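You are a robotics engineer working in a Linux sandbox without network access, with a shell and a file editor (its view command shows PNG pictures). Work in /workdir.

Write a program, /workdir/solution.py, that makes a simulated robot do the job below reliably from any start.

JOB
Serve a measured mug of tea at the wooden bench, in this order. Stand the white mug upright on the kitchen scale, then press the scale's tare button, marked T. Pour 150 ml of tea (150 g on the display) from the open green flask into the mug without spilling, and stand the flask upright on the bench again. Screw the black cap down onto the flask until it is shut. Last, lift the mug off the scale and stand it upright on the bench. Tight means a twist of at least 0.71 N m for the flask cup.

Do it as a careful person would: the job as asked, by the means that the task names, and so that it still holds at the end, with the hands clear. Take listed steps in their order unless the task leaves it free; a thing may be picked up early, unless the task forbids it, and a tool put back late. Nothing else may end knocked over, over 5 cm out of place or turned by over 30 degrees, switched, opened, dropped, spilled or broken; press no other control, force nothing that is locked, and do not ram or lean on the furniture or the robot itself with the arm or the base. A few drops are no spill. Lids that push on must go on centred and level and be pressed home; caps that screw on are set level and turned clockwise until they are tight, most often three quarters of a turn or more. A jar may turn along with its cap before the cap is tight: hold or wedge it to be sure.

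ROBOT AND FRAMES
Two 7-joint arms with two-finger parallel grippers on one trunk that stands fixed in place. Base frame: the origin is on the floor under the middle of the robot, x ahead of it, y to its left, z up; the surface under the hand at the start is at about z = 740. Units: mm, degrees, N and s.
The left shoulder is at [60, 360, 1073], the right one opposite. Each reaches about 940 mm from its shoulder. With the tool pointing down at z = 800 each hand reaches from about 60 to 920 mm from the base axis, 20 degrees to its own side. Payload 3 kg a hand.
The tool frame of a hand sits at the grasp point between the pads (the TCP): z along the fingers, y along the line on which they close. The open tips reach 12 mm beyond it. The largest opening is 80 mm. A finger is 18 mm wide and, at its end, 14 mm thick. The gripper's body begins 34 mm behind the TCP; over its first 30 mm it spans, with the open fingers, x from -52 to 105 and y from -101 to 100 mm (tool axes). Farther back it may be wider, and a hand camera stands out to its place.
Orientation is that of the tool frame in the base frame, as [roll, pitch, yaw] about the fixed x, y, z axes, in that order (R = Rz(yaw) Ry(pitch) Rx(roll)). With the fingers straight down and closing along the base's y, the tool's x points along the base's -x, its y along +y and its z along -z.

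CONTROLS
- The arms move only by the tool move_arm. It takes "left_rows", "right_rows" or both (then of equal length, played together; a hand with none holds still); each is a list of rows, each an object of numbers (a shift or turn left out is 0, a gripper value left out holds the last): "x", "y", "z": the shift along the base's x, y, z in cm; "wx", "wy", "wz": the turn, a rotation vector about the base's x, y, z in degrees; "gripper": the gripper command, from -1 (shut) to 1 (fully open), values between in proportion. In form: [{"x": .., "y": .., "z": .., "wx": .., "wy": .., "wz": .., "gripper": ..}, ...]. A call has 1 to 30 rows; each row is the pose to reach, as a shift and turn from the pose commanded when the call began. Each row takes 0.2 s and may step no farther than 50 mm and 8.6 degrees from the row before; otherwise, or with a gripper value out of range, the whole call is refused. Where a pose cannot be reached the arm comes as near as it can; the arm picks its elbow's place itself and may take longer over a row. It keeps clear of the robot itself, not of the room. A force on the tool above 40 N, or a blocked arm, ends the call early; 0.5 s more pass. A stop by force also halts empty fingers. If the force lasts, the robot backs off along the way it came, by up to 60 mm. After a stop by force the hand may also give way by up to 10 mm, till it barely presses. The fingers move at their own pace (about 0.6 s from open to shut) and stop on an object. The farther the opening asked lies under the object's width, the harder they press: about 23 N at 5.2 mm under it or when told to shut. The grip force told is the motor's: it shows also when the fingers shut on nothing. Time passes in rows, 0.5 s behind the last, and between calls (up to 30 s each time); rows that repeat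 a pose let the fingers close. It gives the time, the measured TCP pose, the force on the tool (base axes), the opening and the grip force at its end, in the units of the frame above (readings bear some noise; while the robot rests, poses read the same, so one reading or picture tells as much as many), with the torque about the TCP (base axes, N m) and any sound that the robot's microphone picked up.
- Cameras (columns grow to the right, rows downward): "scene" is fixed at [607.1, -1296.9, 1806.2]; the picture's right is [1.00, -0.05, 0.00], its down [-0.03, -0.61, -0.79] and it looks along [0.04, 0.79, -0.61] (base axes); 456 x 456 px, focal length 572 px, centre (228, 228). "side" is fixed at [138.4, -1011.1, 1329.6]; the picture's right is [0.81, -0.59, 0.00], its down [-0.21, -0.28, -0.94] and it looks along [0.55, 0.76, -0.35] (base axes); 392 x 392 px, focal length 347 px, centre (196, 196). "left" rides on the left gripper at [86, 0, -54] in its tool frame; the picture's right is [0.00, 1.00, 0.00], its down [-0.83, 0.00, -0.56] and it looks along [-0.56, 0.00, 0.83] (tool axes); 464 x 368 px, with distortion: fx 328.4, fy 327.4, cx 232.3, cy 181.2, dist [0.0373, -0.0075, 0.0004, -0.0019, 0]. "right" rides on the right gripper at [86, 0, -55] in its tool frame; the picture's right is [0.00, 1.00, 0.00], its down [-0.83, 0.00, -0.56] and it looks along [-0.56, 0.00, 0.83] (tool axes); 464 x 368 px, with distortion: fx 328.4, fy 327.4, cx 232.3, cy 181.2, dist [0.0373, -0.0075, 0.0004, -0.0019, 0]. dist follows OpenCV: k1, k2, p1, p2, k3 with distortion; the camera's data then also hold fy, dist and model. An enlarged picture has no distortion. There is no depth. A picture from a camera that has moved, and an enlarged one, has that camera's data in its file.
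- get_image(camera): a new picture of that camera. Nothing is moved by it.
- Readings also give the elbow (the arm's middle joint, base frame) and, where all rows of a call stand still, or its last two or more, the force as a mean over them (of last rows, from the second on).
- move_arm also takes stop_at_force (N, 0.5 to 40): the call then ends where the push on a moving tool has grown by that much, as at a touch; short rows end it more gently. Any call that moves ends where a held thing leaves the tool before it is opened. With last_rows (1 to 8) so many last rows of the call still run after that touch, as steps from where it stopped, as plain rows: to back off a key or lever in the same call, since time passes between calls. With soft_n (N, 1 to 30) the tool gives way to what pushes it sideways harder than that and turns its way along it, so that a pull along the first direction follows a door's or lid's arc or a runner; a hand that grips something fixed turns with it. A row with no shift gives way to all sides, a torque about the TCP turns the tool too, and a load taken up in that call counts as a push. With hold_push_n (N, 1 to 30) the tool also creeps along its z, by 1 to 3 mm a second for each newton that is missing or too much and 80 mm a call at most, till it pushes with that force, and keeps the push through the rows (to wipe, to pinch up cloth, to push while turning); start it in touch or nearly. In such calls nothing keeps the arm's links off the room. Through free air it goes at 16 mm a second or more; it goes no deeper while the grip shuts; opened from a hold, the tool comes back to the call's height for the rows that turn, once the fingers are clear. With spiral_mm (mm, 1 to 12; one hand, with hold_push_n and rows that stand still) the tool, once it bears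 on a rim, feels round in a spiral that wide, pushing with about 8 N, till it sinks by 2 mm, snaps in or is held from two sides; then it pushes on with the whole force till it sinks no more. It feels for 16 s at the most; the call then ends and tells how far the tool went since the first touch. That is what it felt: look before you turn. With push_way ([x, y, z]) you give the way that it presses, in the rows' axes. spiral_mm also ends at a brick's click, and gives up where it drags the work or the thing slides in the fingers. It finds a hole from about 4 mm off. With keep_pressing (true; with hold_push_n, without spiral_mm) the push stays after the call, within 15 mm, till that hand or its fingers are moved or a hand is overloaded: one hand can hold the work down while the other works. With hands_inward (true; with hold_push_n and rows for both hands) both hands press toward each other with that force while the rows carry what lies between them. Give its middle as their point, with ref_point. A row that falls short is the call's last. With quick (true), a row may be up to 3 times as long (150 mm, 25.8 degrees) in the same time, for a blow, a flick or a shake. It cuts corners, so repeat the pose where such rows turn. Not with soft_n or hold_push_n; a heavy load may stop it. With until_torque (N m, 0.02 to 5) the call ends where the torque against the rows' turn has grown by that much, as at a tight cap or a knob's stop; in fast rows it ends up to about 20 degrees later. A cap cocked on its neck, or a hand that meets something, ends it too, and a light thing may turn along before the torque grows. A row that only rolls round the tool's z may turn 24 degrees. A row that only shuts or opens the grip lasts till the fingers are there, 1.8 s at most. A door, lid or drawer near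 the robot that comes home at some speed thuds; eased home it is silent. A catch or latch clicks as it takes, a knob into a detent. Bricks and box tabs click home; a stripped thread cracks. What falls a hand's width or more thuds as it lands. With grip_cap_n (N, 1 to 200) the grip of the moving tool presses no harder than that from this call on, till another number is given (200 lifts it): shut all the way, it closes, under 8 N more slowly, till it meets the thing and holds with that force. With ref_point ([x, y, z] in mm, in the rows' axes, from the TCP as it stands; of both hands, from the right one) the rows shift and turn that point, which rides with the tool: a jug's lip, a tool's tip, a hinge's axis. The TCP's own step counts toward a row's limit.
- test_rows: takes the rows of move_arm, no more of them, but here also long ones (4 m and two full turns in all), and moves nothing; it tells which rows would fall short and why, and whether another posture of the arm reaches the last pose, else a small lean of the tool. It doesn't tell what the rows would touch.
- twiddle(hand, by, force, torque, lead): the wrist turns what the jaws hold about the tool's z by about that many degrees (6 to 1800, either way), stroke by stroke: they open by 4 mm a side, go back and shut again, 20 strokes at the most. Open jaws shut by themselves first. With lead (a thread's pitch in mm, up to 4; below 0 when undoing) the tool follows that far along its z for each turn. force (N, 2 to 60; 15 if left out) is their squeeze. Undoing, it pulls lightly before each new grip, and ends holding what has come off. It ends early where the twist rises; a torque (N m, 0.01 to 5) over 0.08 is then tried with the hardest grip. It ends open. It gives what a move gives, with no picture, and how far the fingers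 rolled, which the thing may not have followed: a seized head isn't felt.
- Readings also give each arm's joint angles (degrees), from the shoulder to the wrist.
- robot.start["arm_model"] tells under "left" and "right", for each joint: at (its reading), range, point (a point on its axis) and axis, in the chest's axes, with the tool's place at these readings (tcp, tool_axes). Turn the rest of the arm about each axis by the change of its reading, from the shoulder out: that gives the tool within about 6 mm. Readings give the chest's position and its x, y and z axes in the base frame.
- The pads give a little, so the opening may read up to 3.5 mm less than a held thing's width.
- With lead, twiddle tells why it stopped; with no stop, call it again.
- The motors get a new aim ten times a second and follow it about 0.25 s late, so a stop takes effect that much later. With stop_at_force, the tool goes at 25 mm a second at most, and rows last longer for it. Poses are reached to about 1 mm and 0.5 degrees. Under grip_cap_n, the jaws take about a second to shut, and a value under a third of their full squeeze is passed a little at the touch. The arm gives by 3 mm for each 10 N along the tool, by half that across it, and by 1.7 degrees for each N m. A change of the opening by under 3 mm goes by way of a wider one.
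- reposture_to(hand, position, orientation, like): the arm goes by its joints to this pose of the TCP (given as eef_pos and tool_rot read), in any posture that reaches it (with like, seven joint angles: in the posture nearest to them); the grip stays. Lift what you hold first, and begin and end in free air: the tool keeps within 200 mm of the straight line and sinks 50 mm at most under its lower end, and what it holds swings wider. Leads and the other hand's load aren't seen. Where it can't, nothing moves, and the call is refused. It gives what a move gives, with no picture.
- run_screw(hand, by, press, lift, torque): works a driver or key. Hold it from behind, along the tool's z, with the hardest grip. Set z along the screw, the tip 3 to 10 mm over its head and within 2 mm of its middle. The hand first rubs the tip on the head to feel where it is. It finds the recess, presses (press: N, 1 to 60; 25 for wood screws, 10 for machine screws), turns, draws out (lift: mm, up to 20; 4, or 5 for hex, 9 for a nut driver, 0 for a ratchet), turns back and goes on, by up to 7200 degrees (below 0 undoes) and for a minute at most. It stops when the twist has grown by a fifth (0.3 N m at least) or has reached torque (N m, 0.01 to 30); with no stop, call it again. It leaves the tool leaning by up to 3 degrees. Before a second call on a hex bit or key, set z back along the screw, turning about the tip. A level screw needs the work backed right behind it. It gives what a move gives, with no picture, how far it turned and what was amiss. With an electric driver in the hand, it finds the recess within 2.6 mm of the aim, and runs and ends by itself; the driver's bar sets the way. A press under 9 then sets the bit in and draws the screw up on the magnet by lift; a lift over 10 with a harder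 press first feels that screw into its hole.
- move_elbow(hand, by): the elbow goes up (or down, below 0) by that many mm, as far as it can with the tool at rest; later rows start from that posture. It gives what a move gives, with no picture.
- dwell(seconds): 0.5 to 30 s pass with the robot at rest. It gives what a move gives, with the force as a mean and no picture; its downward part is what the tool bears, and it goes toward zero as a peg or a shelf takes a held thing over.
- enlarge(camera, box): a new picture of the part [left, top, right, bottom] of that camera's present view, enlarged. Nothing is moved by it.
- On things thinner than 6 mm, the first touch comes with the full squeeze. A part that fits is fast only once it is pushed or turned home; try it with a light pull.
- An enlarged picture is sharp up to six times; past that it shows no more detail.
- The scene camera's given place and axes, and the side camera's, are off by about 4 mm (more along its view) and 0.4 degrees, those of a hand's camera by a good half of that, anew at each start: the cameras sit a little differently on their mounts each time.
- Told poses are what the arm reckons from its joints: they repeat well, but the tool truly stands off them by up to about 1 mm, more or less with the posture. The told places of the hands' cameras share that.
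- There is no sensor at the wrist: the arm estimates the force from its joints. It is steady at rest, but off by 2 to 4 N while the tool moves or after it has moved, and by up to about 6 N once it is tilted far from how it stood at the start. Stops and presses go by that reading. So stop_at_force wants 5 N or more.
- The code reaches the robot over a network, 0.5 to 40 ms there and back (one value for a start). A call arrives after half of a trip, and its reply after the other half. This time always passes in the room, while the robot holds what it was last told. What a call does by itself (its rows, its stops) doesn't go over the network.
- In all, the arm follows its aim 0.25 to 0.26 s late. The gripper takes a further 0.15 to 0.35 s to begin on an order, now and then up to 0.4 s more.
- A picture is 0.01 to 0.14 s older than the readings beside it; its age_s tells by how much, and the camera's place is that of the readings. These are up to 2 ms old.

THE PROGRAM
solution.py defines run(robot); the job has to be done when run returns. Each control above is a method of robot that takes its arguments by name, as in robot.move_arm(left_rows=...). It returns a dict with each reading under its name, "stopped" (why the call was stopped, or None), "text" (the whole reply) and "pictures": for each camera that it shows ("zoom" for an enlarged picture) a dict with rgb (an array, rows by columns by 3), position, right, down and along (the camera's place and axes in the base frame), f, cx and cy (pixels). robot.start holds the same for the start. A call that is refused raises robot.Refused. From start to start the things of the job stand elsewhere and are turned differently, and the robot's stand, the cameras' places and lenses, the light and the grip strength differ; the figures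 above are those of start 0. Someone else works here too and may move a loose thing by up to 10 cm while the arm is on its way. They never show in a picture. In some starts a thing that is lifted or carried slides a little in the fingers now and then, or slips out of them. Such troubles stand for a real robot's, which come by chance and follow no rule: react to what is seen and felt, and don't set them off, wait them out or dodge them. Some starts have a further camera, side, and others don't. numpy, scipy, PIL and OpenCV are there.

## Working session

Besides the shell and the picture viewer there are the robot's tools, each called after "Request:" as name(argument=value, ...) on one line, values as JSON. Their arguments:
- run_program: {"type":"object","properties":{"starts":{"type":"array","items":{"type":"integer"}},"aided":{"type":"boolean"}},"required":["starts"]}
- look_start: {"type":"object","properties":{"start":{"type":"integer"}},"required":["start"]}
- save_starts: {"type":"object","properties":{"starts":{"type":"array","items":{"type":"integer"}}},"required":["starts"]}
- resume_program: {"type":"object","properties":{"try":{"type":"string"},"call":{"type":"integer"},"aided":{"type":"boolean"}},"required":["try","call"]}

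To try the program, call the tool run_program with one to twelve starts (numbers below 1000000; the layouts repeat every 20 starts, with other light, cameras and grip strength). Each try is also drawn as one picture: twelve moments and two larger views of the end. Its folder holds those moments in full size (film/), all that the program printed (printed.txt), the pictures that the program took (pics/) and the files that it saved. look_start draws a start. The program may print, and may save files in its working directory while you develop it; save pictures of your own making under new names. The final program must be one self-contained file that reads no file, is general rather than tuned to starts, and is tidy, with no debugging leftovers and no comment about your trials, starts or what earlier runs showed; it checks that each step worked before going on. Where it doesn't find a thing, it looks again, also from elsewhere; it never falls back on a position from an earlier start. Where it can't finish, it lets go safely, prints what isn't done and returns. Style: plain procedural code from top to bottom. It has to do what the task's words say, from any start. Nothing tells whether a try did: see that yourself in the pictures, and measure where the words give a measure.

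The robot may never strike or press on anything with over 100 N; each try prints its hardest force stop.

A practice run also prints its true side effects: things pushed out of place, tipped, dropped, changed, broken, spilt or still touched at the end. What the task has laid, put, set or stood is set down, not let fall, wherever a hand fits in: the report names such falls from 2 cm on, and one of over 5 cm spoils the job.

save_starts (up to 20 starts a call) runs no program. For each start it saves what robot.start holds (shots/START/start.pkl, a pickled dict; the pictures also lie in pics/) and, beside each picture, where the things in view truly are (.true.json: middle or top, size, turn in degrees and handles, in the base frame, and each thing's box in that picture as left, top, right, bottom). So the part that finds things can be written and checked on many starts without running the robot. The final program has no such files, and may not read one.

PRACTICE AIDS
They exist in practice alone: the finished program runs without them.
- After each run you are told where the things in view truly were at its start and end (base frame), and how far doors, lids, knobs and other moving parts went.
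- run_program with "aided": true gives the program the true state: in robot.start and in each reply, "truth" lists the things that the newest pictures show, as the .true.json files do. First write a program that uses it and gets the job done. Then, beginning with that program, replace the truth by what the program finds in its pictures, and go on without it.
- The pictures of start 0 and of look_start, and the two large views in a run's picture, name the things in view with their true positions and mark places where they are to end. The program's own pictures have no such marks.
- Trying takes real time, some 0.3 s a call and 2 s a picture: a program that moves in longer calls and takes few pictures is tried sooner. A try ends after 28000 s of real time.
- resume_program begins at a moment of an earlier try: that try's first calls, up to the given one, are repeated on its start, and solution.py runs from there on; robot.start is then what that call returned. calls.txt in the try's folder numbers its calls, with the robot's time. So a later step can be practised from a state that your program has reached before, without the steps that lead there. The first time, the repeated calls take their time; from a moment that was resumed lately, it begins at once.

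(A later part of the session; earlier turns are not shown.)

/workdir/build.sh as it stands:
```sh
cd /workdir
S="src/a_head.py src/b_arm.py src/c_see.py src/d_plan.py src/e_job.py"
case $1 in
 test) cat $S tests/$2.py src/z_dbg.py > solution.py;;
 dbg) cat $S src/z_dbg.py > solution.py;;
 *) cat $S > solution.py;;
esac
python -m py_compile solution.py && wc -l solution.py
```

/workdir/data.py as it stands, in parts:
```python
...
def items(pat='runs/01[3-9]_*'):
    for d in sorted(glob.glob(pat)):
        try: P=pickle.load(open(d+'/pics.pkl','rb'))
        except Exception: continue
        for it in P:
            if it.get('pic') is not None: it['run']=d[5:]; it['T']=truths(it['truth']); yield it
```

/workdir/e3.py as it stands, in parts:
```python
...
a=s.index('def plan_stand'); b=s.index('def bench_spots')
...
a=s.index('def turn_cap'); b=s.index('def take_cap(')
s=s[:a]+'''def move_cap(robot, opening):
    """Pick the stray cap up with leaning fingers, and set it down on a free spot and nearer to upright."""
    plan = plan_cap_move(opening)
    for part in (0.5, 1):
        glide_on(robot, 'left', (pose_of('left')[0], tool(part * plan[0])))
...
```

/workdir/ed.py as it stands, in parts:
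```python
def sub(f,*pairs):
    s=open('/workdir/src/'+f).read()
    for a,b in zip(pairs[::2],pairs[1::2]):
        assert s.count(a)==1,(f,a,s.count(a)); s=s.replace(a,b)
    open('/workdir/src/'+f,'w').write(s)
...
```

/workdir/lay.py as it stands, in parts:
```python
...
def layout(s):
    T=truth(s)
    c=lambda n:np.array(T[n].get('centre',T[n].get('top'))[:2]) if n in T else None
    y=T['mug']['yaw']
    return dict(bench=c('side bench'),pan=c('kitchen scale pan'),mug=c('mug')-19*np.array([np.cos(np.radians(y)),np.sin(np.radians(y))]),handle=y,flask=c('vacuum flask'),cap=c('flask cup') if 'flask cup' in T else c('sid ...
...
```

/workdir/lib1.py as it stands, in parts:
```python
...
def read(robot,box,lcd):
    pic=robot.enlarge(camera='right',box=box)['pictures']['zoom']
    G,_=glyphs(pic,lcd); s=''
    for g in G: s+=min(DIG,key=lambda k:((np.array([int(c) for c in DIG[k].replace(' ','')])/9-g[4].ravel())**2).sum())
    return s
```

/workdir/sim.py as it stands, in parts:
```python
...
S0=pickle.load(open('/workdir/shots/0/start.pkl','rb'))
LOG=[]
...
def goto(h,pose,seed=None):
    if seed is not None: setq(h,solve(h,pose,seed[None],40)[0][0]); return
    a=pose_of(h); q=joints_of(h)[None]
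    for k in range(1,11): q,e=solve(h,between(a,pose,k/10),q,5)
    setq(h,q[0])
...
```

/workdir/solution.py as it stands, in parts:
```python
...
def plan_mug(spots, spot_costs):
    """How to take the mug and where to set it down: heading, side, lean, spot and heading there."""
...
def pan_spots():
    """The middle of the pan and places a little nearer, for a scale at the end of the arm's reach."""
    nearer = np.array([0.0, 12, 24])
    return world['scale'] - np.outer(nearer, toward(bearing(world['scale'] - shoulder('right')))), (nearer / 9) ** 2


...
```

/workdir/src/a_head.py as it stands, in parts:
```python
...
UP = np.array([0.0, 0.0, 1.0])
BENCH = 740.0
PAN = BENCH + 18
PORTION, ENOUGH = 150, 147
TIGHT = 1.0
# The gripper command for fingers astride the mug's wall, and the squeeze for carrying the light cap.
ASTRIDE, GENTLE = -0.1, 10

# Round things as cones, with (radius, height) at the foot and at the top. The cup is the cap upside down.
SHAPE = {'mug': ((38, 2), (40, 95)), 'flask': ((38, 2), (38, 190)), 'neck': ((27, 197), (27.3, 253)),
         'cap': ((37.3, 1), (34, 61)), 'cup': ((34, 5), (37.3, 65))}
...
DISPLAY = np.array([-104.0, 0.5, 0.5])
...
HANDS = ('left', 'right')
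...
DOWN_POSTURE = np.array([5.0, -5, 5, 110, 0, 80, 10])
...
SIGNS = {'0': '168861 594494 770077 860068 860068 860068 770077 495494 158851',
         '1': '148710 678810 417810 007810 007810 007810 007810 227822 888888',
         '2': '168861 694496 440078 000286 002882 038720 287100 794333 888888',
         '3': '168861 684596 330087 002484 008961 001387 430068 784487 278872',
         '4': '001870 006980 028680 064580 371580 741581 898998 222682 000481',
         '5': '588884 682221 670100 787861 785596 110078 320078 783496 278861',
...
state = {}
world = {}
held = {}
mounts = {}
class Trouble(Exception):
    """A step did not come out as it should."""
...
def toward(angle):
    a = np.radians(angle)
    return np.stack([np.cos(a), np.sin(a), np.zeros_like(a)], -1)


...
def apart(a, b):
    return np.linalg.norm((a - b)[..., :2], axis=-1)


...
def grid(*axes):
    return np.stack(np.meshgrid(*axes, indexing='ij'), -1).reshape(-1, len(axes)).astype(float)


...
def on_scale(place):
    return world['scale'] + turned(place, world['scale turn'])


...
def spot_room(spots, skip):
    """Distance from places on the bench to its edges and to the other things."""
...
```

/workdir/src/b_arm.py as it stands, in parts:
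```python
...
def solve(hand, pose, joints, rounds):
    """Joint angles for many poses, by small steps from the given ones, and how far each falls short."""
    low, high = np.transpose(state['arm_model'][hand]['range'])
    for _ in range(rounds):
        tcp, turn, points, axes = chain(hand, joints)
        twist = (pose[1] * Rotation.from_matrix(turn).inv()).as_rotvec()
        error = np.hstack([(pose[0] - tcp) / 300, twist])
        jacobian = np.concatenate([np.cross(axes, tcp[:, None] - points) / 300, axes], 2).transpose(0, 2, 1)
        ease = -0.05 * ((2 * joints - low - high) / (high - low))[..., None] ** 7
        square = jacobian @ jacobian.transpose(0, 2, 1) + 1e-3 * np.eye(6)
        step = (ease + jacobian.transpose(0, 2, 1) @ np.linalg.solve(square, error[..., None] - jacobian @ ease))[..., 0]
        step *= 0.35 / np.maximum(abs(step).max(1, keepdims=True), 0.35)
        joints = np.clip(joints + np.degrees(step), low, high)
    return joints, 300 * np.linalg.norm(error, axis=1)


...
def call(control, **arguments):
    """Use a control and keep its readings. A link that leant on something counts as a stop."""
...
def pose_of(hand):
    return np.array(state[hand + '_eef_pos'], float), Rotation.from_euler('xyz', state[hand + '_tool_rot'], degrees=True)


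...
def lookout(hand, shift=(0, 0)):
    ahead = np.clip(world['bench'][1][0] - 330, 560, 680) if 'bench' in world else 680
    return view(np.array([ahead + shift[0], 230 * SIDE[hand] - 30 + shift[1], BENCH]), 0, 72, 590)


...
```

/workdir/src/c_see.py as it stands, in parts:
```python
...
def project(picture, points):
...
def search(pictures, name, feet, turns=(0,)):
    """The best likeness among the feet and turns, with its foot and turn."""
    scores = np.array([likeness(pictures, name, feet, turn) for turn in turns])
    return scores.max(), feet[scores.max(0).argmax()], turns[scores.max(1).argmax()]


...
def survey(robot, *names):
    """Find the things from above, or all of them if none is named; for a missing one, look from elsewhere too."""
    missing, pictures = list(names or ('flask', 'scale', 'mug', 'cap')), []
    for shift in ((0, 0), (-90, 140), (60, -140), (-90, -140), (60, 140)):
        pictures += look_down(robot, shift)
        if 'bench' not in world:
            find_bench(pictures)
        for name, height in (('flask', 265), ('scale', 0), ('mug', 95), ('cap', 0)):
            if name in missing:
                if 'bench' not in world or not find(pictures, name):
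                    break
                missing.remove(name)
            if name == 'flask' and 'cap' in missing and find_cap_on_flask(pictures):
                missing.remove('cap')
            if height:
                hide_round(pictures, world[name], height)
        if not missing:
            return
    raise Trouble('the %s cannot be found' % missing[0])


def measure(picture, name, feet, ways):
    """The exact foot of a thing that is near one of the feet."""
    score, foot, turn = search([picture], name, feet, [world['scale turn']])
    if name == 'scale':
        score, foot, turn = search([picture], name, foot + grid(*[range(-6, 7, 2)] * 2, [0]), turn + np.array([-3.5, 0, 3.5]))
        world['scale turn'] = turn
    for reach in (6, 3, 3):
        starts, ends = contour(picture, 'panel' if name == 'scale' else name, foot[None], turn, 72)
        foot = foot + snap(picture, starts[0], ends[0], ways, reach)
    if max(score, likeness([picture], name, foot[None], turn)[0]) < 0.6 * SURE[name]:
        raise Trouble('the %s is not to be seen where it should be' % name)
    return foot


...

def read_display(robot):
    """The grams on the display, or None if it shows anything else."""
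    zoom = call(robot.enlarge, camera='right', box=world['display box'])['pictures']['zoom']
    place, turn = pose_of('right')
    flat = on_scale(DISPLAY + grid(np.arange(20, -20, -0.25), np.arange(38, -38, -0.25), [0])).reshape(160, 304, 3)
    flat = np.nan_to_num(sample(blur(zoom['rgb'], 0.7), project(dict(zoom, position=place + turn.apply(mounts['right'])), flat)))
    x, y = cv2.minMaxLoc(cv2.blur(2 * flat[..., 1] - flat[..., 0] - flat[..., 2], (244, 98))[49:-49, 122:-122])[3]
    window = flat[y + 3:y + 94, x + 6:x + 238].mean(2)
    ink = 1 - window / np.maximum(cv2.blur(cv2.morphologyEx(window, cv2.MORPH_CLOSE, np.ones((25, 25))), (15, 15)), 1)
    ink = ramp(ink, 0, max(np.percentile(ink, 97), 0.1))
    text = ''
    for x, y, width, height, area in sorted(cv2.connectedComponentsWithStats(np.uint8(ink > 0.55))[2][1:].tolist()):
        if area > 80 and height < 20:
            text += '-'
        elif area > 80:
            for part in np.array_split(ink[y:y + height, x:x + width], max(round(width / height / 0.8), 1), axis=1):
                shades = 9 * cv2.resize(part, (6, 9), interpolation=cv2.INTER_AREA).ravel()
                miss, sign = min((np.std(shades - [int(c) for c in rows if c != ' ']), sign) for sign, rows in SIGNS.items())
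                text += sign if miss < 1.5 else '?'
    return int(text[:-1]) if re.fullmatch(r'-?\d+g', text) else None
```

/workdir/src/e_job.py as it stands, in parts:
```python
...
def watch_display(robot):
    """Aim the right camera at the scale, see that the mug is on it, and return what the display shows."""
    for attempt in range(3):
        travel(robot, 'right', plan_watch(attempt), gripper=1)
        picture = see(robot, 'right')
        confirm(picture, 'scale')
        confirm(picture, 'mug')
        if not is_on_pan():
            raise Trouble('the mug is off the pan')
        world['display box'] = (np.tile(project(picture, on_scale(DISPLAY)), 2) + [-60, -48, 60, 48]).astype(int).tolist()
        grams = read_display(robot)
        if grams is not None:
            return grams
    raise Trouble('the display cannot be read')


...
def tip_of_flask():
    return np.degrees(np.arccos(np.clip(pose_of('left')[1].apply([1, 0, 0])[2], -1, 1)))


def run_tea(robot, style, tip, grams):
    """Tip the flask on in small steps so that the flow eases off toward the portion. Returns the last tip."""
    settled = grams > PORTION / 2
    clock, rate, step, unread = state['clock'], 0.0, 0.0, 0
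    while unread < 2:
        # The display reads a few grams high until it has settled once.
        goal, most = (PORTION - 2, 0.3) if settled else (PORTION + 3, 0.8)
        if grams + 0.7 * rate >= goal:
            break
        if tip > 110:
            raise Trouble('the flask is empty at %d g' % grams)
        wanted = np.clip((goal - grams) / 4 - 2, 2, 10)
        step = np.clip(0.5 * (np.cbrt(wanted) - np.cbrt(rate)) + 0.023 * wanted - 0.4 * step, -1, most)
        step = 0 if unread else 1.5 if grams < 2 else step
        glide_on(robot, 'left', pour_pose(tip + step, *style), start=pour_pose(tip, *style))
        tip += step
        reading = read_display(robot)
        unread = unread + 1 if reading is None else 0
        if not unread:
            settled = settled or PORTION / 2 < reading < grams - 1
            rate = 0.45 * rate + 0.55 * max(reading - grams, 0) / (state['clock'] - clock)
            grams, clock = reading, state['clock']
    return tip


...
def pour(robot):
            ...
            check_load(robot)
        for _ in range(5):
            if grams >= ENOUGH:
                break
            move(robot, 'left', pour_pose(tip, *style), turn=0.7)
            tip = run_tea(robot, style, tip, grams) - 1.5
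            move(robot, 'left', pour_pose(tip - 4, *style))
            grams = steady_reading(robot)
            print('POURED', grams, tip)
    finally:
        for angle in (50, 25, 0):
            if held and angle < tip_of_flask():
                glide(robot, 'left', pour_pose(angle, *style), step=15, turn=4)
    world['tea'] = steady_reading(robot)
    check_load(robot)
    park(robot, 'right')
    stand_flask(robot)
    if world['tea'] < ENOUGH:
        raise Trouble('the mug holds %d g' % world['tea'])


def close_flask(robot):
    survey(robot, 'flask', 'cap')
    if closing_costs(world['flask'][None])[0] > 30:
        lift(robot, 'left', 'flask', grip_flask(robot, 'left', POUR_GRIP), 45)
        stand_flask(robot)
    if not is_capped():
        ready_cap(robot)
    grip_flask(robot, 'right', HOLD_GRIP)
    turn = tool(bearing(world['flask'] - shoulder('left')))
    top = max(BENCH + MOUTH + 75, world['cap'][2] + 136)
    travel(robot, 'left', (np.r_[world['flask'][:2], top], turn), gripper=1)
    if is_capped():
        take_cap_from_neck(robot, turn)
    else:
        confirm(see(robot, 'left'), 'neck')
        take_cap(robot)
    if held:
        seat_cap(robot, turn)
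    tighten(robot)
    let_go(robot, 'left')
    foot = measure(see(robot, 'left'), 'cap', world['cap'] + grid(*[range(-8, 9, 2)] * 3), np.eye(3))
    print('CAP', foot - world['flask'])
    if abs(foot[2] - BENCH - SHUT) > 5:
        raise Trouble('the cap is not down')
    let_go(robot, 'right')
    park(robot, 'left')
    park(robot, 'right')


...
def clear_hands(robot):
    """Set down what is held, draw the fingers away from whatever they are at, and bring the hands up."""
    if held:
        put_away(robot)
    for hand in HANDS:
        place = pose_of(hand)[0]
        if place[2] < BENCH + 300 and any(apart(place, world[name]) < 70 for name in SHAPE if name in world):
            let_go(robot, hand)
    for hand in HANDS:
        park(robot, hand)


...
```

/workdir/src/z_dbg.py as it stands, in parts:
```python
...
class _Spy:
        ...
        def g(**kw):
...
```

```bash
cd /workdir && cat sim.py; cat ed.py; cat data.py | head -40; python - <<'E'
import ast,re
s=open('solution.py').read(); t=ast.parse(s)
names=[]
for n in t.body:
    if isinstance(n,(ast.FunctionDef,ast.ClassDef)): names.append(n.name)
    elif isinstance(n,ast.Assign):
        for x in ast.walk(n.targets[0]):
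            if isinstance(x,ast.Name): names.append(x.id)
print([ (n,len(re.findall(r'\b'+n+r'\b',s))) for n in names if len(re.findall(r'\b'+n+r'\b',s))<2])
# unused locals / args
for f in t.body:
    if isinstance(f,ast.FunctionDef):
        st={x.id for x in ast.walk(f) if isinstance(x,ast.Name) and isinstance(x.ctx,ast.Store)}|{a.arg for a in f.args.args}
        ld={x.id for x in ast.walk(f) if isinstance(x,ast.Name) and isinstance(x.ctx,ast.Load)}
        u=st-ld-{'_'}
        if u: print(f.name,u)
E
```

```text
import sys,pickle,time,numpy as np
src=''.join(open('/workdir/src/'+f).read() for f in('a_head.py','b_arm.py','d_plan.py'))
exec(src)
from lay import layout
S0=pickle.load(open('/workdir/shots/0/start.pkl','rb'))
LOG=[]
_ch=cheapest
def cheapest(cost,what):
    LOG.append(cost.min()); return cost.argmin()
def setq(h,q):
    p,R,_,_=chain(h,q[None]); state[h+'_joint angles']=q; state[h+'_eef_pos']=p[0]
    import warnings
    with warnings.catch_warnings():
        warnings.simplefilter('ignore'); state[h+'_tool_rot']=Rotation.from_matrix(R[0]).as_euler('xyz',degrees=True)
TR=[]
def goto(h,pose,seed=None):
    if seed is not None: setq(h,solve(h,pose,seed[None],40)[0][0]); return
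    a=pose_of(h); q=joints_of(h)[None]
    for k in range(1,11): q,e=solve(h,between(a,pose,k/10),q,5)
    setq(h,q[0])
def trav(h,pose,load=None,skip=()):
    here=pose_of(h)
    height, rise, sink = grid(np.arange(min(here[0][2], pose[0][2]), 1260, 40), (0, 1), (0, 1)).T
    route = [here, above(here, rise * (height - here[0][2])), above(pose, sink * (height - pose[0][2])), pose]
    cost, q = strain(h, route, joints_of(h), skip, 80, load, parts=6)
    length = sum(np.linalg.norm(b[0] - a[0], axis=-1) for a, b in zip(route, route[1:]))
    b=(cost + length / 300).argmin(); TR.append(cost[b]); setq(h,q[b])
def random_layout(r):
    while 1:
        b=np.array([r.choice([540,690,740,740,790,790]),r.choice([-100,-50,0,50])])
        pan=np.array([r.uniform(max(600,b[0]-135),min(915,b[0]+200)),r.uniform(-210,0)])
        f=np.array([r.uniform(max(460,b[0]-240),min(910,b[0]+160)),r.uniform(-45,400)]); cap=b+[-120,300]
        m=np.array([r.uniform(max(495,b[0]-235),min(810,b[0]+170)),r.uniform(-490,-125)])
        ds=lambda p:np.linalg.norm(np.maximum(abs(p-pan+[18,0])-[110,85],0))
        if ds(f)>55 and np.linalg.norm(f-cap)>100 and ds(m)>85 and np.linalg.norm(f-m)>200 and ds(cap)>60 and np.linalg.norm(pan)<920:
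            return dict(bench=b,pan=pan,mug=m,handle=r.uniform(-180,180),flask=f,cap=cap)
def trial(L):
    state.update(S0); held['slide']=0; LOG.clear(); TR.clear(); z=lambda p,h=BENCH:np.r_[p,h].astype(float)
    world.update({'scale':z(L['pan'],PAN),'scale turn':0,'mug':z(L['mug']),'handle':L['handle'],'flask':z(L['flask']),'cap':z(L['cap']),'bench':(L['bench']-[280,580],L['bench']+[280,580])})
    for h in HANDS: goto(h,lookout(h),DOWN_POSTURE)
    h1,sd,ln,goal,h2=plan_mug(*pan_spots()); o=['mug %d/%d/%d/%d/%d'%(h1,sd,ln,apart(goal,world['scale']),h2)]
    trav('right',back(rim_pose(world['mug'],h1,sd,ln),95))
    world['mug']=goal; world['handle']+=h2-h1; goto('right',back(rim_pose(goal,h2,sd,ln),60),DOWN_POSTURE)
    hh,ll=plan_press(); o.append('T %d/%d'%(hh,ll)); trav('right',above(button_pose(hh,ll),60)); trav('right',plan_watch(0)); trav('right',lookout('right'))
    g=plan_body_grip('left',POUR_GRIP); o.append('g %d'%(g-bearing(world['flask']-shoulder('left'))))
    goto('left',ready('left'),LEVEL_POSTURE); P=body_pose(world['flask'],g,POUR_GRIP); trav('left',back(P,95)); goto('left',above(P,45))
    sty=plan_pour(); o.append('p %d/%d/%d'%tuple(sty)); trav('left',pour_pose(0,*sty),'flask',('flask',)); world['flask']=world['flask']*0+[pose_of('left')[0][0],pose_of('left')[0][1],785]
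    trav('right',plan_watch(0)); m=999
    for t in(30,60,90):
        goto('left',pour_pose(t,*sty)); a,ra=balls('left',joints_of('left')[None],74,'flask'); b,rb=balls('right',joints_of('right')[None])
        m=min(m,(np.linalg.norm(a[0][:,None]-b[0],axis=2)-ra[:,None]-rb).min())
    o.append('gap %d'%m); goto('left',pour_pose(0,*sty)); trav('right',lookout('right'))
    S,hs=plan_stand(); o.append('S %d,%d/%d'%(S[0],S[1],hs)); P=body_pose(S,hs,POUR_GRIP); trav('left',above(P,35),'flask',('flask',)); world['flask']=S
    goto('left',back(P,80)); trav('left',ready('left')); goto('left',lookout('left'),DOWN_POSTURE)
    g=plan_body_grip('right',HOLD_GRIP); o.append('h %d'%g); goto('right',ready('right'),LEVEL_POSTURE); P=body_pose(S,g,HOLD_GRIP); trav('right',back(P,95)); goto('right',P)
    cc,hh=cap_costs(); c=hh[cheapest(cc,'')]; o.append('cl %d'%closing_costs(S[None])[0]); o.append('c %d'%c); trav('left',(world['cap']+120*UP,tool(c))); trav('left',(S+330*UP,tool(bearing(S-shoulder('left')))),'cap',('cap',))
    world['cap']=S+200*UP; trav('left',lookout('left')); goto('right',back(P,80)); trav('right',ready('right')); goto('right',lookout('right'),DOWN_POSTURE)
    h1,sd,ln,goal,h2=plan_mug(*bench_spots()); o.append('off %d/%d/%d/%d,%d/%d'%(h1,sd,ln,goal[0],goal[1],h2))
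    return ' '.join(o),np.array(LOG),np.array(TR)
if __name__=='__main__':
    a,b=int(sys.argv[1]),int(sys.argv[2]); lim=float(sys.argv[3]) if len(sys.argv)>3 else -1
    for s in range(a,b):
        L=layout(s) if s<20 else random_layout(np.random.default_rng(s)); t=time.time()
        o,c,tr=trial(L)
        if max(c.max(),tr.max())>lim:
            print(s,o,'|',' '.join('%.0f'%v for v in c),'|',' '.join('%.0f'%v for v in tr),'| %.1fs'%(time.time()-t))
            if lim>0: print('    ',{k:(np.round(v).astype(int).tolist()) for k,v in L.items()})
def sub(f,*pairs):
    s=open('/workdir/src/'+f).read()
    for a,b in zip(pairs[::2],pairs[1::2]):
        assert s.count(a)==1,(f,a,s.count(a)); s=s.replace(a,b)
    open('/workdir/src/'+f,'w').write(s)
def redo(f,name,text):
    import re
    s=open('/workdir/src/'+f).read()
    m=re.search(r'^def '+name+r'\(.*?(?=^\n\n|\Z)',s,re.S|re.M); assert m,name
    open('/workdir/src/'+f,'w').write(s[:m.start()]+text.lstrip('\n')+s[m.end():])
import pickle,glob,numpy as np
def u(d): return np.array([np.cos(np.radians(d)),np.sin(np.radians(d)),0])
def truths(T):
    o={}
    if 'mug' in T:
        t=T['mug']; p=np.array(t['centre'])-19*u(t['yaw']); p[2]-=47; o['mug']=p; o['handle']=t['yaw']
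    if 'vacuum flask' in T: o['flask']=np.array(T['vacuum flask']['centre'])-[0,0,126]
    if 'flask cup' in T: o['cap']=np.array(T['flask cup']['centre'])-[0,0,33]
    if 'kitchen scale pan' in T: o['scale']=np.array(T['kitchen scale pan']['top'])
    elif 'kitchen scale' in T: o['scale']=np.array(T['kitchen scale']['centre'])+[18,0,9]
    if 'side bench' in T: o['bench']=np.array(T['side bench']['top'])
    return o
def items(pat='runs/01[3-9]_*'):
    for d in sorted(glob.glob(pat)):
        try: P=pickle.load(open(d+'/pics.pkl','rb'))
        except Exception: continue
        for it in P:
            if it.get('pic') is not None: it['run']=d[5:]; it['T']=truths(it['truth']); yield it
[('run', 1)]
```

```bash
cd /workdir && cp -r src src_bak3 && python - <<'E'
from ed import *
sub('b_arm.py',
"""        step = (ease + jacobian.transpose(0, 2, 1) @ np.linalg.solve(square, error[..., None] - jacobian @ ease))[..., 0]
""",
"""        pull = np.linalg.solve(square, error[..., None] - jacobian @ ease)
        step = (ease + jacobian.transpose(0, 2, 1) @ pull)[..., 0]
""",
"""    return np.array(state[hand + '_eef_pos'], float), Rotation.from_euler('xyz', state[hand + '_tool_rot'], degrees=True)
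""",
"""    turn = Rotation.from_euler('xyz', state[hand + '_tool_rot'], degrees=True)
    return np.array(state[hand + '_eef_pos'], float), turn
""")
sub('c_see.py',
"""        score, foot, turn = search([picture], name, foot + grid(*[range(-6, 7, 2)] * 2, [0]), turn + np.array([-3.5, 0, 3.5]))
""",
"""        near = foot + grid(*[range(-6, 7, 2)] * 2, [0])
        score, foot, turn = search([picture], name, near, turn + np.array([-3.5, 0, 3.5]))
""",
"""    zoom = call(robot.enlarge, camera='right', box=world['display box'])['pictures']['zoom']
    place, turn = pose_of('right')
""",
"""    zoom = dict(call(robot.enlarge, camera='right', box=world['display box'])['pictures']['zoom'])
    place, turn = pose_of('right')
    zoom['position'] = place + turn.apply(mounts['right'])
""",
"""project(dict(zoom, position=place + turn.apply(mounts['right'])), flat)))""","""project(zoom, flat)))""",
"""                shades = 9 * cv2.resize(part, (6, 9), interpolation=cv2.INTER_AREA).ravel()
                miss, sign = min((np.std(shades - [int(c) for c in rows if c != ' ']), sign) for sign, rows in SIGNS.items())
                text += sign if miss < 1.5 else '?'
""",
"""                text += read_sign(part)
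""",
"""def read_display(robot):""",
'''def read_sign(ink):
    shades = 9 * cv2.resize(ink, (6, 9), interpolation=cv2.INTER_AREA).ravel()
    miss, sign = min((np.std(shades - [int(c) for c in rows if c != ' ']), sign) for sign, rows in SIGNS.items())
    return sign if miss < 1.5 else '?'


def read_display(robot):''')
sub('e_job.py',
"""        world['display box'] = (np.tile(project(picture, on_scale(DISPLAY)), 2) + [-60, -48, 60, 48]).astype(int).tolist()
""",
"""        column, row = project(picture, on_scale(DISPLAY)).astype(int).tolist()
        world['display box'] = [column - 60, row - 48, column + 60, row + 48]
""",
"""            print('POURED', grams, tip)
""","",
"""    print('CAP', foot - world['flask'])
""","",
"""        # The display reads a few grams high until it has settled once.
""",
"""        # A display that has not yet settled back may run a few grams ahead of the tea in the mug.
""",
"""        raise Trouble('the mug holds %d g' % world['tea'])
""",
"""        raise Trouble('the mug holds only %d g' % world['tea'])
    if world['tea'] > TOO_MUCH:
        print('Not as asked: the mug holds %d g instead of %d g.' % (world['tea'], PORTION))
""",
'''    """Set down what is held, draw the fingers away from whatever they are at, and bring the hands up."""
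''',
'''    """Set down what is held, draw the fingers away from whatever they are at, and bring the hands up."""
    if not all(name in world for name in THINGS):
        return
''',
"for name in SHAPE if name in world)", "for name in ('flask', 'mug', 'cap'))")
sub('c_see.py',"list(names or ('flask', 'scale', 'mug', 'cap'))","list(names or THINGS)")
sub('a_head.py',"PORTION, ENOUGH = 150, 147\nTIGHT = 1.0\n","# Grams of tea, and the twist on the cap in N m.\nPORTION, ENOUGH, TOO_MUCH = 150, 147, 160\nTIGHT = 1.0\n",
"# Round things as cones","THINGS = ('flask', 'scale', 'mug', 'cap')\n# Round things as cones",
"BENCH = 740.0\n","# Heights of the bench's top and of the scale's pan.\nBENCH = 740.0\n")
E
sh build.sh final; awk 'length>120{print FNR": "length}' solution.py
cat > t30.py <<'E'
from sim import *
r=np.random.default_rng(1); bad=0;n=0
for s in range(20):
    L=layout(s)
    for k in range(6):
        state.update(S0); held['slide']=0; LOG.clear(); z=lambda p,h=BENCH:np.r_[p,h].astype(float)
        world.update({'scale':z(L['pan'],PAN),'scale turn':0,'mug':z(L['mug']),'handle':L['handle'],'flask':z(L['flask']),'cap':z(L['cap']),'bench':(L['bench']-[285,585],L['bench']+[285,585])})
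        for h in HANDS: goto(h,lookout(h),DOWN_POSTURE)
        m=world['mug']+r.uniform(60,100)*toward(np.array(r.uniform(0,360)))
        if spot_room(m[None],('mug','handle'))<45: continue
        world['mug']=m; n+=1
        o=plan_mug(*pan_spots())
        if LOG[0]>30: bad+=1; print(s,m.round(),L['handle'],L['pan'],round(LOG[0]),o[:3])
print(n,bad)
E
timeout 560 python t30.py
```

```text
1289 solution.py
92 0
```

```bash
cd /workdir && cat tests/drop.py | head -30; cat > tests/fault.py <<'E'

# fault injection: each kind of trouble is raised once
_rd, _cl, _done = read_display, check_load, set()
def once(key):
    if key not in _done:
        _done.add(key); raise Trouble('test fault ' + key)
def read_display(robot):
    g = _rd(robot)
    if held and g and 60 < g < 200: once('mid pour')
    return g
def check_load(robot):
    _cl(robot)
    if held['name'] == 'flask' and tip_of_flask() > 35: once('flask tipped')
    if held['name'] == 'flask' and 'mid pour' in _done and world.get('tea', 0) > 100: once('flask after pour')
    if held['name'] == 'mug' and apart(pose_of('right')[0], held['home'][0]) > 50: once('mug carried %d' % ('tea' in world))
    if held['name'] == 'cap' and pose_of('left')[0][2] > 1000: once('cap over neck')
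E
sh build.sh test fault
```

```text
def mug_on_scale(robot): pass
def tare(robot): pass
def pour(robot): world['tea'] = 0
def mug_on_bench(robot): pass
_seat = seat_cap; _n = []
def seat_cap(robot, turn):
    _n.append(1)
    if len(_n) > 1: return _seat(robot, turn)
    rng = np.random.default_rng(int(abs(robot.start['left_eef_pos'][0]) * 10))
    off = [0, 8, 14, 25, 35, 45, 60, 90][int(abs(robot.start["right_eef_pos"][1]) * 10) % 8]; d = off * toward(np.array(rng.uniform(0, 180)))
    print('DROP offset', d)
    travel(robot, 'left', (world['flask'] + d + (SHUT + 4 + CAP_GRIP + 70) * UP, turn), step=22, within=1)
    held.clear(); grip(robot, 'left', 1); call(robot.dwell, seconds=2)
    raise Trouble('test drop')
1383 solution.py
```

Request:
run_program(starts=[100,103,105,107,112,113,116,119], aided=true)

```text
start 100: the program ran to its end; ended at 753 s after 598 calls; force stops 0; side effects: none; picture: runs/026_start100/film.png
truly, at the start (base frame, mm): mug middle [518.0, -269.0, 787.0], turned -147.0 degrees; kitchen scale pan top [798.0, -2.0, 758.0], turned -90.0 degrees; kitchen scale tare button middle [694.0, -57.0, 759.0], slid to -0.0 (shut 0.0, open 2.0); vacuum flask middle [779.0, 238.0, 866.0], turned 141.0 degrees; side bench top [740.0, 0.0, 740.0], turned 90.0 degrees; flask cup middle [620.0, 300.0, 773.0], turned 90.0 degrees
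truly, at the end (base frame, mm): mug middle [783.0, 4.0, 805.0], turned 144.0 degrees; kitchen scale pan top [798.0, -2.0, 758.0], turned -90.0 degrees; kitchen scale tare button middle [694.0, -57.0, 759.0], slid to -0.0 (shut 0.0, open 2.0); vacuum flask middle [747.0, 171.0, 866.0], turned 141.0 degrees; side bench top [740.0, 0.0, 740.0], turned 90.0 degrees
truly, parts that move: kitchen scale tare button slides from 0 (shut) to 2 (open) mm: -0 at the start, -0 to 1.5 on the way, -0 at the end
While trying to stand the mug on the scale: the mug is not to be seen where it should be.
While trying to stand the mug on the scale: test fault mug carried 0.
While trying to pour the tea: test fault flask tipped.
While trying to pour the tea: test fault mid pour.
While trying to pour the tea: test fault flask after pour.
While trying to screw the cap on: no room or reach to take the cap.
While trying to screw the cap on: no room or reach to take the cap.
While trying to screw the cap on: no room or reach to take the cap.
While trying to screw the cap on: no room or reach to take the cap.
While trying to screw the cap on: no room or reach to take the cap.
While trying to screw the cap on: no room or reach to take the cap.
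While trying to screw the cap on: no room or reach to take the cap.
While trying to screw the cap on: no room or reach to take the cap.
While trying to screw the cap on: no room or reach to take the cap.
While trying to screw the cap on: no room or reach to take the cap.
Not done: screw the cap on; stand the mug on the bench.

start 103: the program ran to its end; ended at 682 s after 531 calls; force stops 0; side effects: none; picture: runs/026_start103/film.png
truly, at the start (base frame, mm): mug middle [793.0, -385.0, 787.0], turned -132.0 degrees; kitchen scale pan top [904.0, -100.0, 758.0], turned -90.0 degrees; kitchen scale tare button middle [800.0, -155.0, 759.0], slid to -0.0 (shut 0.0, open 2.0); vacuum flask middle [689.0, -26.0, 866.0], turned -163.0 degrees; side bench top [790.0, -50.0, 740.0], turned 90.0 degrees
truly, at the end (base frame, mm): mug middle [775.0, -330.0, 787.0], turned -39.0 degrees; kitchen scale pan top [904.0, -100.0, 758.0], turned -90.0 degrees; kitchen scale tare button middle [800.0, -155.0, 759.0], slid to -0.0 (shut 0.0, open 2.0); vacuum flask middle [598.0, 42.0, 866.0], turned -167.0 degrees; side bench top [790.0, -50.0, 740.0], turned 90.0 degrees; flask cup middle [598.0, 42.0, 972.0], turned 82.0 degrees
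truly, parts that move: kitchen scale tare button slides from 0 (shut) to 2 (open) mm: -0 at the start, -0 to 1.5 on the way, -0 at the end
While trying to stand the mug on the scale: test fault mug carried 0.
While trying to pour the tea: test fault flask tipped.
While trying to pour the tea: test fault mid pour.
While trying to pour the tea: the flask has slid in the fingers.
While trying to pour the tea: the flask has slid in the fingers.
While trying to pour the tea: test fault flask after pour.
While trying to screw the cap on: test fault cap over neck.
While trying to stand the mug on the bench: test fault mug carried 1.
Done: 153 g of tea served, flask shut.

start 105: the program ran to its end; ended at 576 s after 494 calls; force stops 0; side effects: none; picture: runs/026_start105/film.png
truly, at the start (base frame, mm): mug middle [535.0, -341.0, 787.0], turned 52.0 degrees; kitchen scale pan top [798.0, -165.0, 758.0], turned -90.0 degrees; kitchen scale tare button middle [694.0, -220.0, 759.0], slid to -0.0 (shut 0.0, open 2.0); vacuum flask middle [507.0, 217.0, 866.0], turned 15.0 degrees; side bench top [740.0, -50.0, 740.0], turned 90.0 degrees; flask cup middle [620.0, 250.0, 773.0], turned 90.0 degrees
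truly, at the end (base frame, mm): mug middle [778.0, -398.0, 787.0], turned 14.0 degrees; kitchen scale pan top [798.0, -165.0, 758.0], turned -90.0 degrees; kitchen scale tare button middle [694.0, -220.0, 759.0], slid to -0.0 (shut 0.0, open 2.0); vacuum flask middle [750.0, 8.0, 866.0], turned 7.0 degrees; side bench top [740.0, -50.0, 740.0], turned 90.0 degrees; flask cup middle [750.0, 8.0, 972.0], turned 112.0 degrees
truly, parts that move: kitchen scale tare button slides from 0 (shut) to 2 (open) mm: -0 at the start, -0 to 1.4 on the way, -0 at the end
While trying to stand the mug on the scale: test fault mug carried 0.
While trying to pour the tea: test fault flask tipped.
While trying to pour the tea: test fault mid pour.
While trying to pour the tea: test fault flask after pour.
While trying to screw the cap on: test fault cap over neck.
While trying to stand the mug on the bench: test fault mug carried 1.
Done: 153 g of tea served, flask shut.

start 107: the program ran to its end; ended at 571 s after 493 calls; force stops 0; side effects: none; picture: runs/026_start107/film.png
truly, at the start (base frame, mm): mug middle [513.0, -250.0, 787.0], turned 135.0 degrees; kitchen scale pan top [667.0, 0.0, 758.0], turned -90.0 degrees; kitchen scale tare button middle [563.0, -55.0, 759.0], slid to -0.0 (shut 0.0, open 2.0); vacuum flask middle [574.0, 157.0, 866.0], turned -19.0 degrees; side bench top [740.0, 50.0, 740.0], turned 90.0 degrees; flask cup middle [620.0, 350.0, 773.0], turned 90.0 degrees
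truly, at the end (base frame, mm): mug middle [665.0, -235.0, 787.0], turned 153.0 degrees; kitchen scale pan top [667.0, 0.0, 758.0], turned -90.0 degrees; kitchen scale tare button middle [563.0, -55.0, 759.0], slid to -0.0 (shut 0.0, open 2.0); vacuum flask middle [615.0, 167.0, 866.0], turned 11.0 degrees; side bench top [740.0, 50.0, 740.0], turned 90.0 degrees; flask cup middle [615.0, 167.0, 972.0], turned 163.0 degrees
truly, parts that move: kitchen scale tare button slides from 0 (shut) to 2 (open) mm: -0 at the start, -0 to 1.5 on the way, -0 at the end
While trying to stand the mug on the scale: test fault mug carried 0.
While trying to pour the tea: test fault flask tipped.
While trying to pour the tea: test fault mid pour.
While trying to pour the tea: test fault flask after pour.
While trying to screw the cap on: test fault cap over neck.
While trying to stand the mug on the bench: test fault mug carried 1.
Done: 154 g of tea served, flask shut.

start 112: the program ran to its end; ended at 610 s after 498 calls; force stops 0; side effects: none; picture: runs/026_start112/film.png
truly, at the start (base frame, mm): mug middle [559.0, -148.0, 787.0], turned -96.0 degrees; kitchen scale pan top [891.0, 0.0, 758.0], turned -90.0 degrees; kitchen scale tare button middle [787.0, -55.0, 759.0], slid to -0.0 (shut 0.0, open 2.0); vacuum flask middle [821.0, 400.0, 866.0], turned 97.0 degrees; side bench top [690.0, 50.0, 740.0], turned 90.0 degrees; flask cup middle [570.0, 350.0, 773.0], turned 90.0 degrees
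truly, at the end (base frame, mm): mug middle [762.0, -254.0, 787.0], turned -75.0 degrees; kitchen scale pan top [891.0, 0.0, 758.0], turned -90.0 degrees; kitchen scale tare button middle [787.0, -55.0, 759.0], slid to -0.0 (shut 0.0, open 2.0); vacuum flask middle [539.0, 119.0, 866.0], turned 64.0 degrees; side bench top [690.0, 50.0, 740.0], turned 90.0 degrees; flask cup middle [539.0, 119.0, 972.0], turned 75.0 degrees
truly, parts that move: kitchen scale tare button slides from 0 (shut) to 2 (open) mm: -0 at the start, -0 to 1.5 on the way, -0 at the end
While trying to stand the mug on the scale: test fault mug carried 0.
While trying to pour the tea: test fault flask tipped.
While trying to pour the tea: test fault mid pour.
While trying to pour the tea: test fault flask after pour.
While trying to screw the cap on: test fault cap over neck.
While trying to stand the mug on the bench: test fault mug carried 1.
Done: 155 g of tea served, flask shut.

start 113: the program ran to its end; ended at 662 s after 545 calls; force stops 0; side effects: none; picture: runs/026_start113/film.png
truly, at the start (base frame, mm): mug middle [725.0, -392.0, 787.0], turned 34.0 degrees; kitchen scale pan top [748.0, -59.0, 758.0], turned -90.0 degrees; kitchen scale tare button middle [644.0, -114.0, 759.0], slid to -0.0 (shut 0.0, open 2.0); vacuum flask middle [513.0, 207.0, 866.0], turned 97.0 degrees; side bench top [690.0, 50.0, 740.0], turned 90.0 degrees
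truly, at the end (base frame, mm): mug middle [777.0, -276.0, 787.0], turned 24.0 degrees; kitchen scale pan top [748.0, -59.0, 758.0], turned -90.0 degrees; kitchen scale tare button middle [644.0, -114.0, 759.0], slid to -0.0 (shut 0.0, open 2.0); vacuum flask middle [696.0, 108.0, 866.0], turned 73.0 degrees; side bench top [690.0, 50.0, 740.0], turned 90.0 degrees; flask cup middle [696.0, 108.0, 972.0], turned 126.0 degrees
truly, parts that move: kitchen scale tare button slides from 0 (shut) to 2 (open) mm: -0 at the start, -0 to 1.5 on the way, -0 at the end
While trying to stand the mug on the scale: test fault mug carried 0.
While trying to pour the tea: the flask has slid in the fingers.
While trying to pour the tea: test fault flask tipped.
While trying to pour the tea: test fault mid pour.
While trying to pour the tea: test fault flask after pour.
While trying to screw the cap on: test fault cap over neck.
While trying to screw the cap on: the cap has slipped out of the fingers.
While trying to stand the mug on the bench: test fault mug carried 1.
Done: 154 g of tea served, flask shut.

start 116: the program ran to its end; ended at 578 s after 486 calls; force stops 0; side effects: none; picture: runs/026_start116/film.png
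truly, at the start (base frame, mm): mug middle [736.0, -317.0, 787.0], turned -61.0 degrees; kitchen scale pan top [686.0, 0.0, 758.0], turned -90.0 degrees; kitchen scale tare button middle [582.0, -55.0, 759.0], slid to -0.0 (shut 0.0, open 2.0); vacuum flask middle [466.0, 37.0, 866.0], turned 100.0 degrees; side bench top [690.0, 50.0, 740.0], turned 90.0 degrees; kitchen scale middle [668.0, 0.0, 749.0], turned -90.0 degrees
truly, at the end (base frame, mm): mug middle [699.0, -242.0, 787.0], turned -1.0 degrees; kitchen scale pan top [686.0, 0.0, 758.0], turned -90.0 degrees; kitchen scale tare button middle [582.0, -55.0, 759.0], slid to -0.0 (shut 0.0, open 2.0); vacuum flask middle [630.0, 174.0, 866.0], turned 102.0 degrees; side bench top [690.0, 50.0, 740.0], turned 90.0 degrees; flask cup middle [630.0, 174.0, 972.0], turned 146.0 degrees
truly, parts that move: kitchen scale tare button slides from 0 (shut) to 2 (open) mm: -0 at the start, -0 to 1.4 on the way, -0 at the end
While trying to stand the mug on the scale: test fault mug carried 0.
While trying to pour the tea: test fault flask tipped.
While trying to pour the tea: test fault mid pour.
While trying to pour the tea: test fault flask after pour.
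While trying to screw the cap on: test fault cap over neck.
While trying to stand the mug on the bench: test fault mug carried 1.
Done: 155 g of tea served, flask shut.

start 119: the program ran to its end; ended at 750 s after 589 calls; force stops 0; side effects: flask tipped; picture: runs/026_start119/film.png
truly, at the start (base frame, mm): mug middle [717.0, -351.0, 787.0], turned -68.0 degrees; kitchen scale pan top [686.0, -50.0, 758.0], turned -90.0 degrees; kitchen scale tare button middle [582.0, -105.0, 759.0], slid to -0.0 (shut 0.0, open 2.0); vacuum flask middle [545.0, 385.0, 866.0], turned 154.0 degrees; side bench top [540.0, 0.0, 740.0], turned 90.0 degrees; kitchen scale middle [668.0, -50.0, 749.0], turned -90.0 degrees; flask cup middle [420.0, 300.0, 773.0], turned 90.0 degrees
truly, at the end (base frame, mm): mug middle [701.0, -55.0, 805.0], turned -22.0 degrees; kitchen scale pan top [686.0, -50.0, 758.0], turned -90.0 degrees; kitchen scale tare button middle [582.0, -105.0, 759.0], slid to -0.0 (shut 0.0, open 2.0); vacuum flask middle [612.0, 288.0, 777.0], turned -2.0 degrees; side bench top [540.0, 0.0, 740.0], turned 90.0 degrees
truly, parts that move: kitchen scale tare button slides from 0 (shut) to 2 (open) mm: -0 at the start, -0 to 1.5 on the way, -0 at the end
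While trying to stand the mug on the scale: test fault mug carried 0.
While trying to pour the tea: test fault flask tipped.
While trying to pour the tea: test fault mid pour.
While trying to pour the tea: test fault flask after pour.
While trying to screw the cap on: test fault cap over neck.
While trying to screw the cap on: the flask has left the right hand.
While trying to screw the cap on: the flask cannot be found.
While trying to screw the cap on: the flask cannot be found.
While trying to screw the cap on: the flask cannot be found.
While trying to screw the cap on: the flask cannot be found.
While trying to screw the cap on: the flask cannot be found.
While trying to screw the cap on: the flask cannot be found.
While trying to screw the cap on: the flask cannot be found.
While trying to screw the cap on: the flask cannot be found.
Not done: screw the cap on; stand the mug on the bench.
```

```bash
cd /workdir; grep -an "PRINT" runs/026_start119/log.txt | head -8; n=$(grep -an "cap over neck" runs/026_start119/log.txt | cut -d: -f1); m=$(grep -an "left the right hand" runs/026_start119/log.txt | cut -d: -f1); sed -n "$((n-6)),$((m+6))p" runs/026_start119/log.txt | sed 's/close_flask//; s/ q=[^ ]*//' | cut -c1-230
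```

```text
28:PRINT While trying to stand the mug on the scale: test fault mug carried 0.
123:PRINT While trying to pour the tea: test fault flask tipped.
215:PRINT While trying to pour the tea: test fault mid pour.
369:PRINT While trying to pour the tea: test fault flask after pour.
423:PRINT While trying to screw the cap on: test fault cap over neck.
501:PRINT While trying to screw the cap on: the flask has left the right hand.
533:PRINT While trying to screw the cap on: the flask cannot be found.
559:PRINT While trying to screw the cap on: the flask cannot be found.
354 341s /take_cap/lift/move l p=420,301,809 F=2,-0,-2 w=71.8 IN=-0,0,6 tilt=0
355 pic left /take_cap/lift/check_load/check_load/check_load
356 346s /seat_cap/travel l p=627,128,1129 F=2,-2,-2 w=71.8 IN=0,-1,6 tilt=0
357 347s /seat_cap/travel/move l p=628,129,1052 F=4,-1,-0 w=71.8 IN=-0,-0,6 tilt=0
358 349s /seat_cap/grip l p=628,129,1052 F=3,-1,-0 w=71.4 IN=-0,0,6 tilt=0
359 pic left /seat_cap/check_load/check_load/check_load
PRINT While trying to screw the cap on: test fault cap over neck.
360 351s clear_hands/put_away l p=628,129,1122 F=2,0,0 w=71.4 IN=0,-0,7 tilt=0
361 356s clear_hands/put_away/travel l p=421,301,855 F=2,-1,-0 w=71.4 IN=0,-1,7 tilt=0
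362 357s clear_hands/put_away/travel/move l p=420,300,813 F=0,-2,0 w=71.4 IN=-0,0,6 tilt=0
363 360s clear_hands/put_away/set_down l p=420,300,779 F=2,0,0 w=71.4 IN=0,-0,6 tilt=0 [stopped: stopped in row 14 (left hand): the force on the tool changed by as much as was asked; the commanded pose now lies on the row's line, 
364 362s clear_hands/put_away/set_down/let_go/grip l p=420,300,779 F=2,0,-0 w=80.2
365 364s clear_hands/put_away/set_down/let_go l p=420,301,860 F=4,-1,-1 w=80.2
366 365s clear_hands/let_go/grip l p=420,301,860 F=4,-1,-0 w=80.2
367 366s clear_hands/let_go l p=420,300,940 F=2,-2,0 w=80.2
368 368s clear_hands/let_go/grip r p=621,128,825 F=-1,-0,-3 w=80.2
369 370s clear_hands/let_go r p=542,127,825 F=0,2,-4 w=80.2
370 371s clear_hands/park/travel l p=420,300,1060 F=2,-2,-0 w=80.2
371 373s clear_hands/park/travel/move l p=446,200,1226 F=2,-0,-1 w=80.2
372 375s clear_hands/park/travel r p=541,126,986 F=-1,1,-5 w=80.2
373 378s clear_hands/park/travel/move r p=640,-230,1150 F=0,2,-4 w=80.2
374 381s clear_hands/park/swing r p=445,-260,1226 F=-2,0,-0 w=80.2
375 pic left survey/look_down
376 pic right survey/look_down
   FIND flask s=0.59 [626. 129. 740.] e=1
   FIND scale s=0.88 [686. -51. 758.] e=1
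   FIND mug s=0.66 [686. -45. 758.] e=4
   FIND cap s=0.59 [422. 303. 740.] e=4
377 pic left /survey/look_down
378 pic right /survey/look_down
   FIND flask s=0.59 [626. 129. 740.] e=1
   FIND cap s=0.58 [422. 303. 740.] e=4
379 389s /ready_cap/travel l p=399,275,1101 F=-0,-1,1 w=80.2
380 391s /ready_cap/travel/move l p=398,273,903 F=2,-0,-0 w=80.2
381 pic left /ready_cap
382 393s /ready_cap/park/travel l p=397,274,1102 F=1,-0,-1 w=80.2
383 395s /ready_cap/park/travel/move l p=446,199,1226 F=1,-2,1 w=80.2
384 399s /grip_flask/swing r p=640,-230,1150 F=0,0,-2 w=80.2
385 402s /grip_flask/travel r p=521,128,864 F=0,0,-3 w=80.2
386 403s /grip_flask/travel/move r p=521,128,826 F=-1,1,-2 w=80.2
387 pic right /grip_flask
   MEASURE flask s=0.73 [626.8 128.4 740. ] e=[-0.2  0.4  0. ]
388 405s /grip_flask/move r p=567,127,825 F=-1,3,-3 w=80.2
389 pic right /grip_flask
   MEASURE flask s=0.44 [626.2 128.7 740. ] e=[-0.8  0.7  0. ]
390 406s /grip_flask/move r p=576,128,824 F=-1,1,-4 w=80.2
391 407s /grip_flask/move r p=576,128,826 F=-1,1,-4 w=80.2
392 408s /grip_flask/move r p=576,128,824 F=-0,2,-3 w=80.2
393 410s /grip_flask/take r p=621,129,825 F=-1,0,-3 w=80.2
394 411s /grip_flask/take/grip r p=621,128,825 F=-1,0,-3 w=74.5
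395 414s /travel/move l p=626,128,1068 F=1,-2,2 w=80.2
396 pic left 
   MEASURE neck s=0.51 [627.1 129.4 740. ] e=[ 0.1  0.4 -1. ]
397 417s /take_cap/travel/move l p=420,302,877 F=2,-1,-1 w=80.2
398 pic left /take_cap
   MEASURE cap s=0.70 [420.6 300.9 740. ] e=[0.6 0.9 0. ]
399 418s /take_cap/move l p=421,300,830 F=1,-2,0 w=80.2
400 pic left /take_cap
   MEASURE cap s=0.67 [420.4 300.7 740. ] e=[0.4 0.7 0. ]
401 419s /take_cap/move l p=421,300,824 F=1,-0,-1 w=80.2
402 420s /take_cap/move l p=420,301,825 F=0,-0,-1 w=80.2
403 421s /take_cap/move l p=420,301,824 F=1,-0,-0 w=80.2
404 423s /take_cap/take l p=421,301,778 F=1,-2,-0 w=80.2
405 425s /take_cap/take/grip l p=421,301,778 F=1,-2,-1 w=71.8
406 426s /take_cap/lift/move l p=420,301,809 F=0,-2,-2 w=71.8 IN=-0,0,5 tilt=1
407 pic left /take_cap/lift/check_load/check_load/check_load
408 431s /seat_cap/travel l p=627,130,1129 F=2,-1,-1 w=71.8 IN=0,0,5 tilt=1
409 432s /seat_cap/travel/move l p=628,129,1052 F=3,-0,-0 w=71.8 IN=1,-0,5 tilt=1
410 434s /seat_cap/grip l p=628,129,1052 F=3,-1,-1 w=71.4 IN=1,-0,5 tilt=0
411 pic left /seat_cap/check_load/check_load/check_load
412 pic left /seat_cap
   MEASURE cap s=0.39 [ 629.5  128.5 1008.9] e=[ 2.5 -0.5 -5.1]
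413 435s /seat_cap/move l p=626,130,1044 F=3,-1,0 w=71.4 IN=0,-1,5 tilt=0
414 435s /seat_cap/move l p=624,129,1044 F=2,-1,0 w=71.4 IN=0,-0,5 tilt=1
415 436s /seat_cap/move l p=626,130,1044 F=3,-0,0 w=71.4 IN=0,0,5 tilt=0
416 438s /seat_cap l p=626,130,1032 F=2,-1,2 w=71.4 IN=-0,0,6 tilt=0 [stopped: stopped in row 6 (left hand): the force on the tool changed by as much as was asked; the commanded pose now lies on the row's line, as far along as th]
417 458s /seat_cap l p=628,134,982 F=-3,-11,9 w=71.4 IN=0,-1,6 tilt=1 [the left tool went since the first touch: [1.7, 4.5, 0.4]]
418 460s /seat_cap l p=628,133,982 F=-2,-11,10 w=71.4 IN=-0,-0,6 tilt=1
419 462s /tighten l p=629,134,981 F=4,-8,7 w=73.3
   JUMP flask [627. 131. 867.] -> [632. 133. 867.] yaw 146.0 tilt 1
420 466s /tighten l p=631,136,980 F=6,-8,8 w=73.3
421 496s /tighten l p=628,136,978 F=2,-0,-1 w=0.0 [stopped: the grip shut on nothing] [heard: thud] [fingers rolled: 100.0] [strokes: 2]
   JUMP flask [631. 133. 867.] -> [612. 288. 777.] yaw -2.0 tilt 90
   JUMP cap [629. 134. 975.] -> [613. 394. 776.] yaw 180.0 tilt 90
PRINT While trying to screw the cap on: the flask has left the right hand.
422 498s clear_hands/let_go/grip l p=628,136,978 F=2,-1,-1 w=79.8
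423 500s clear_hands/let_go l p=628,136,1057 F=1,0,1 w=79.8
424 502s clear_hands/let_go/grip r p=622,128,825 F=-0,2,-4 w=80.2
425 503s clear_hands/let_go r p=541,127,825 F=1,2,-3 w=80.2
426 506s clear_hands/park/travel/move l p=444,200,1227 F=3,-2,0 w=79.8
427 508s clear_hands/park/travel r p=542,126,1024 F=-1,1,-4 w=80.2
```

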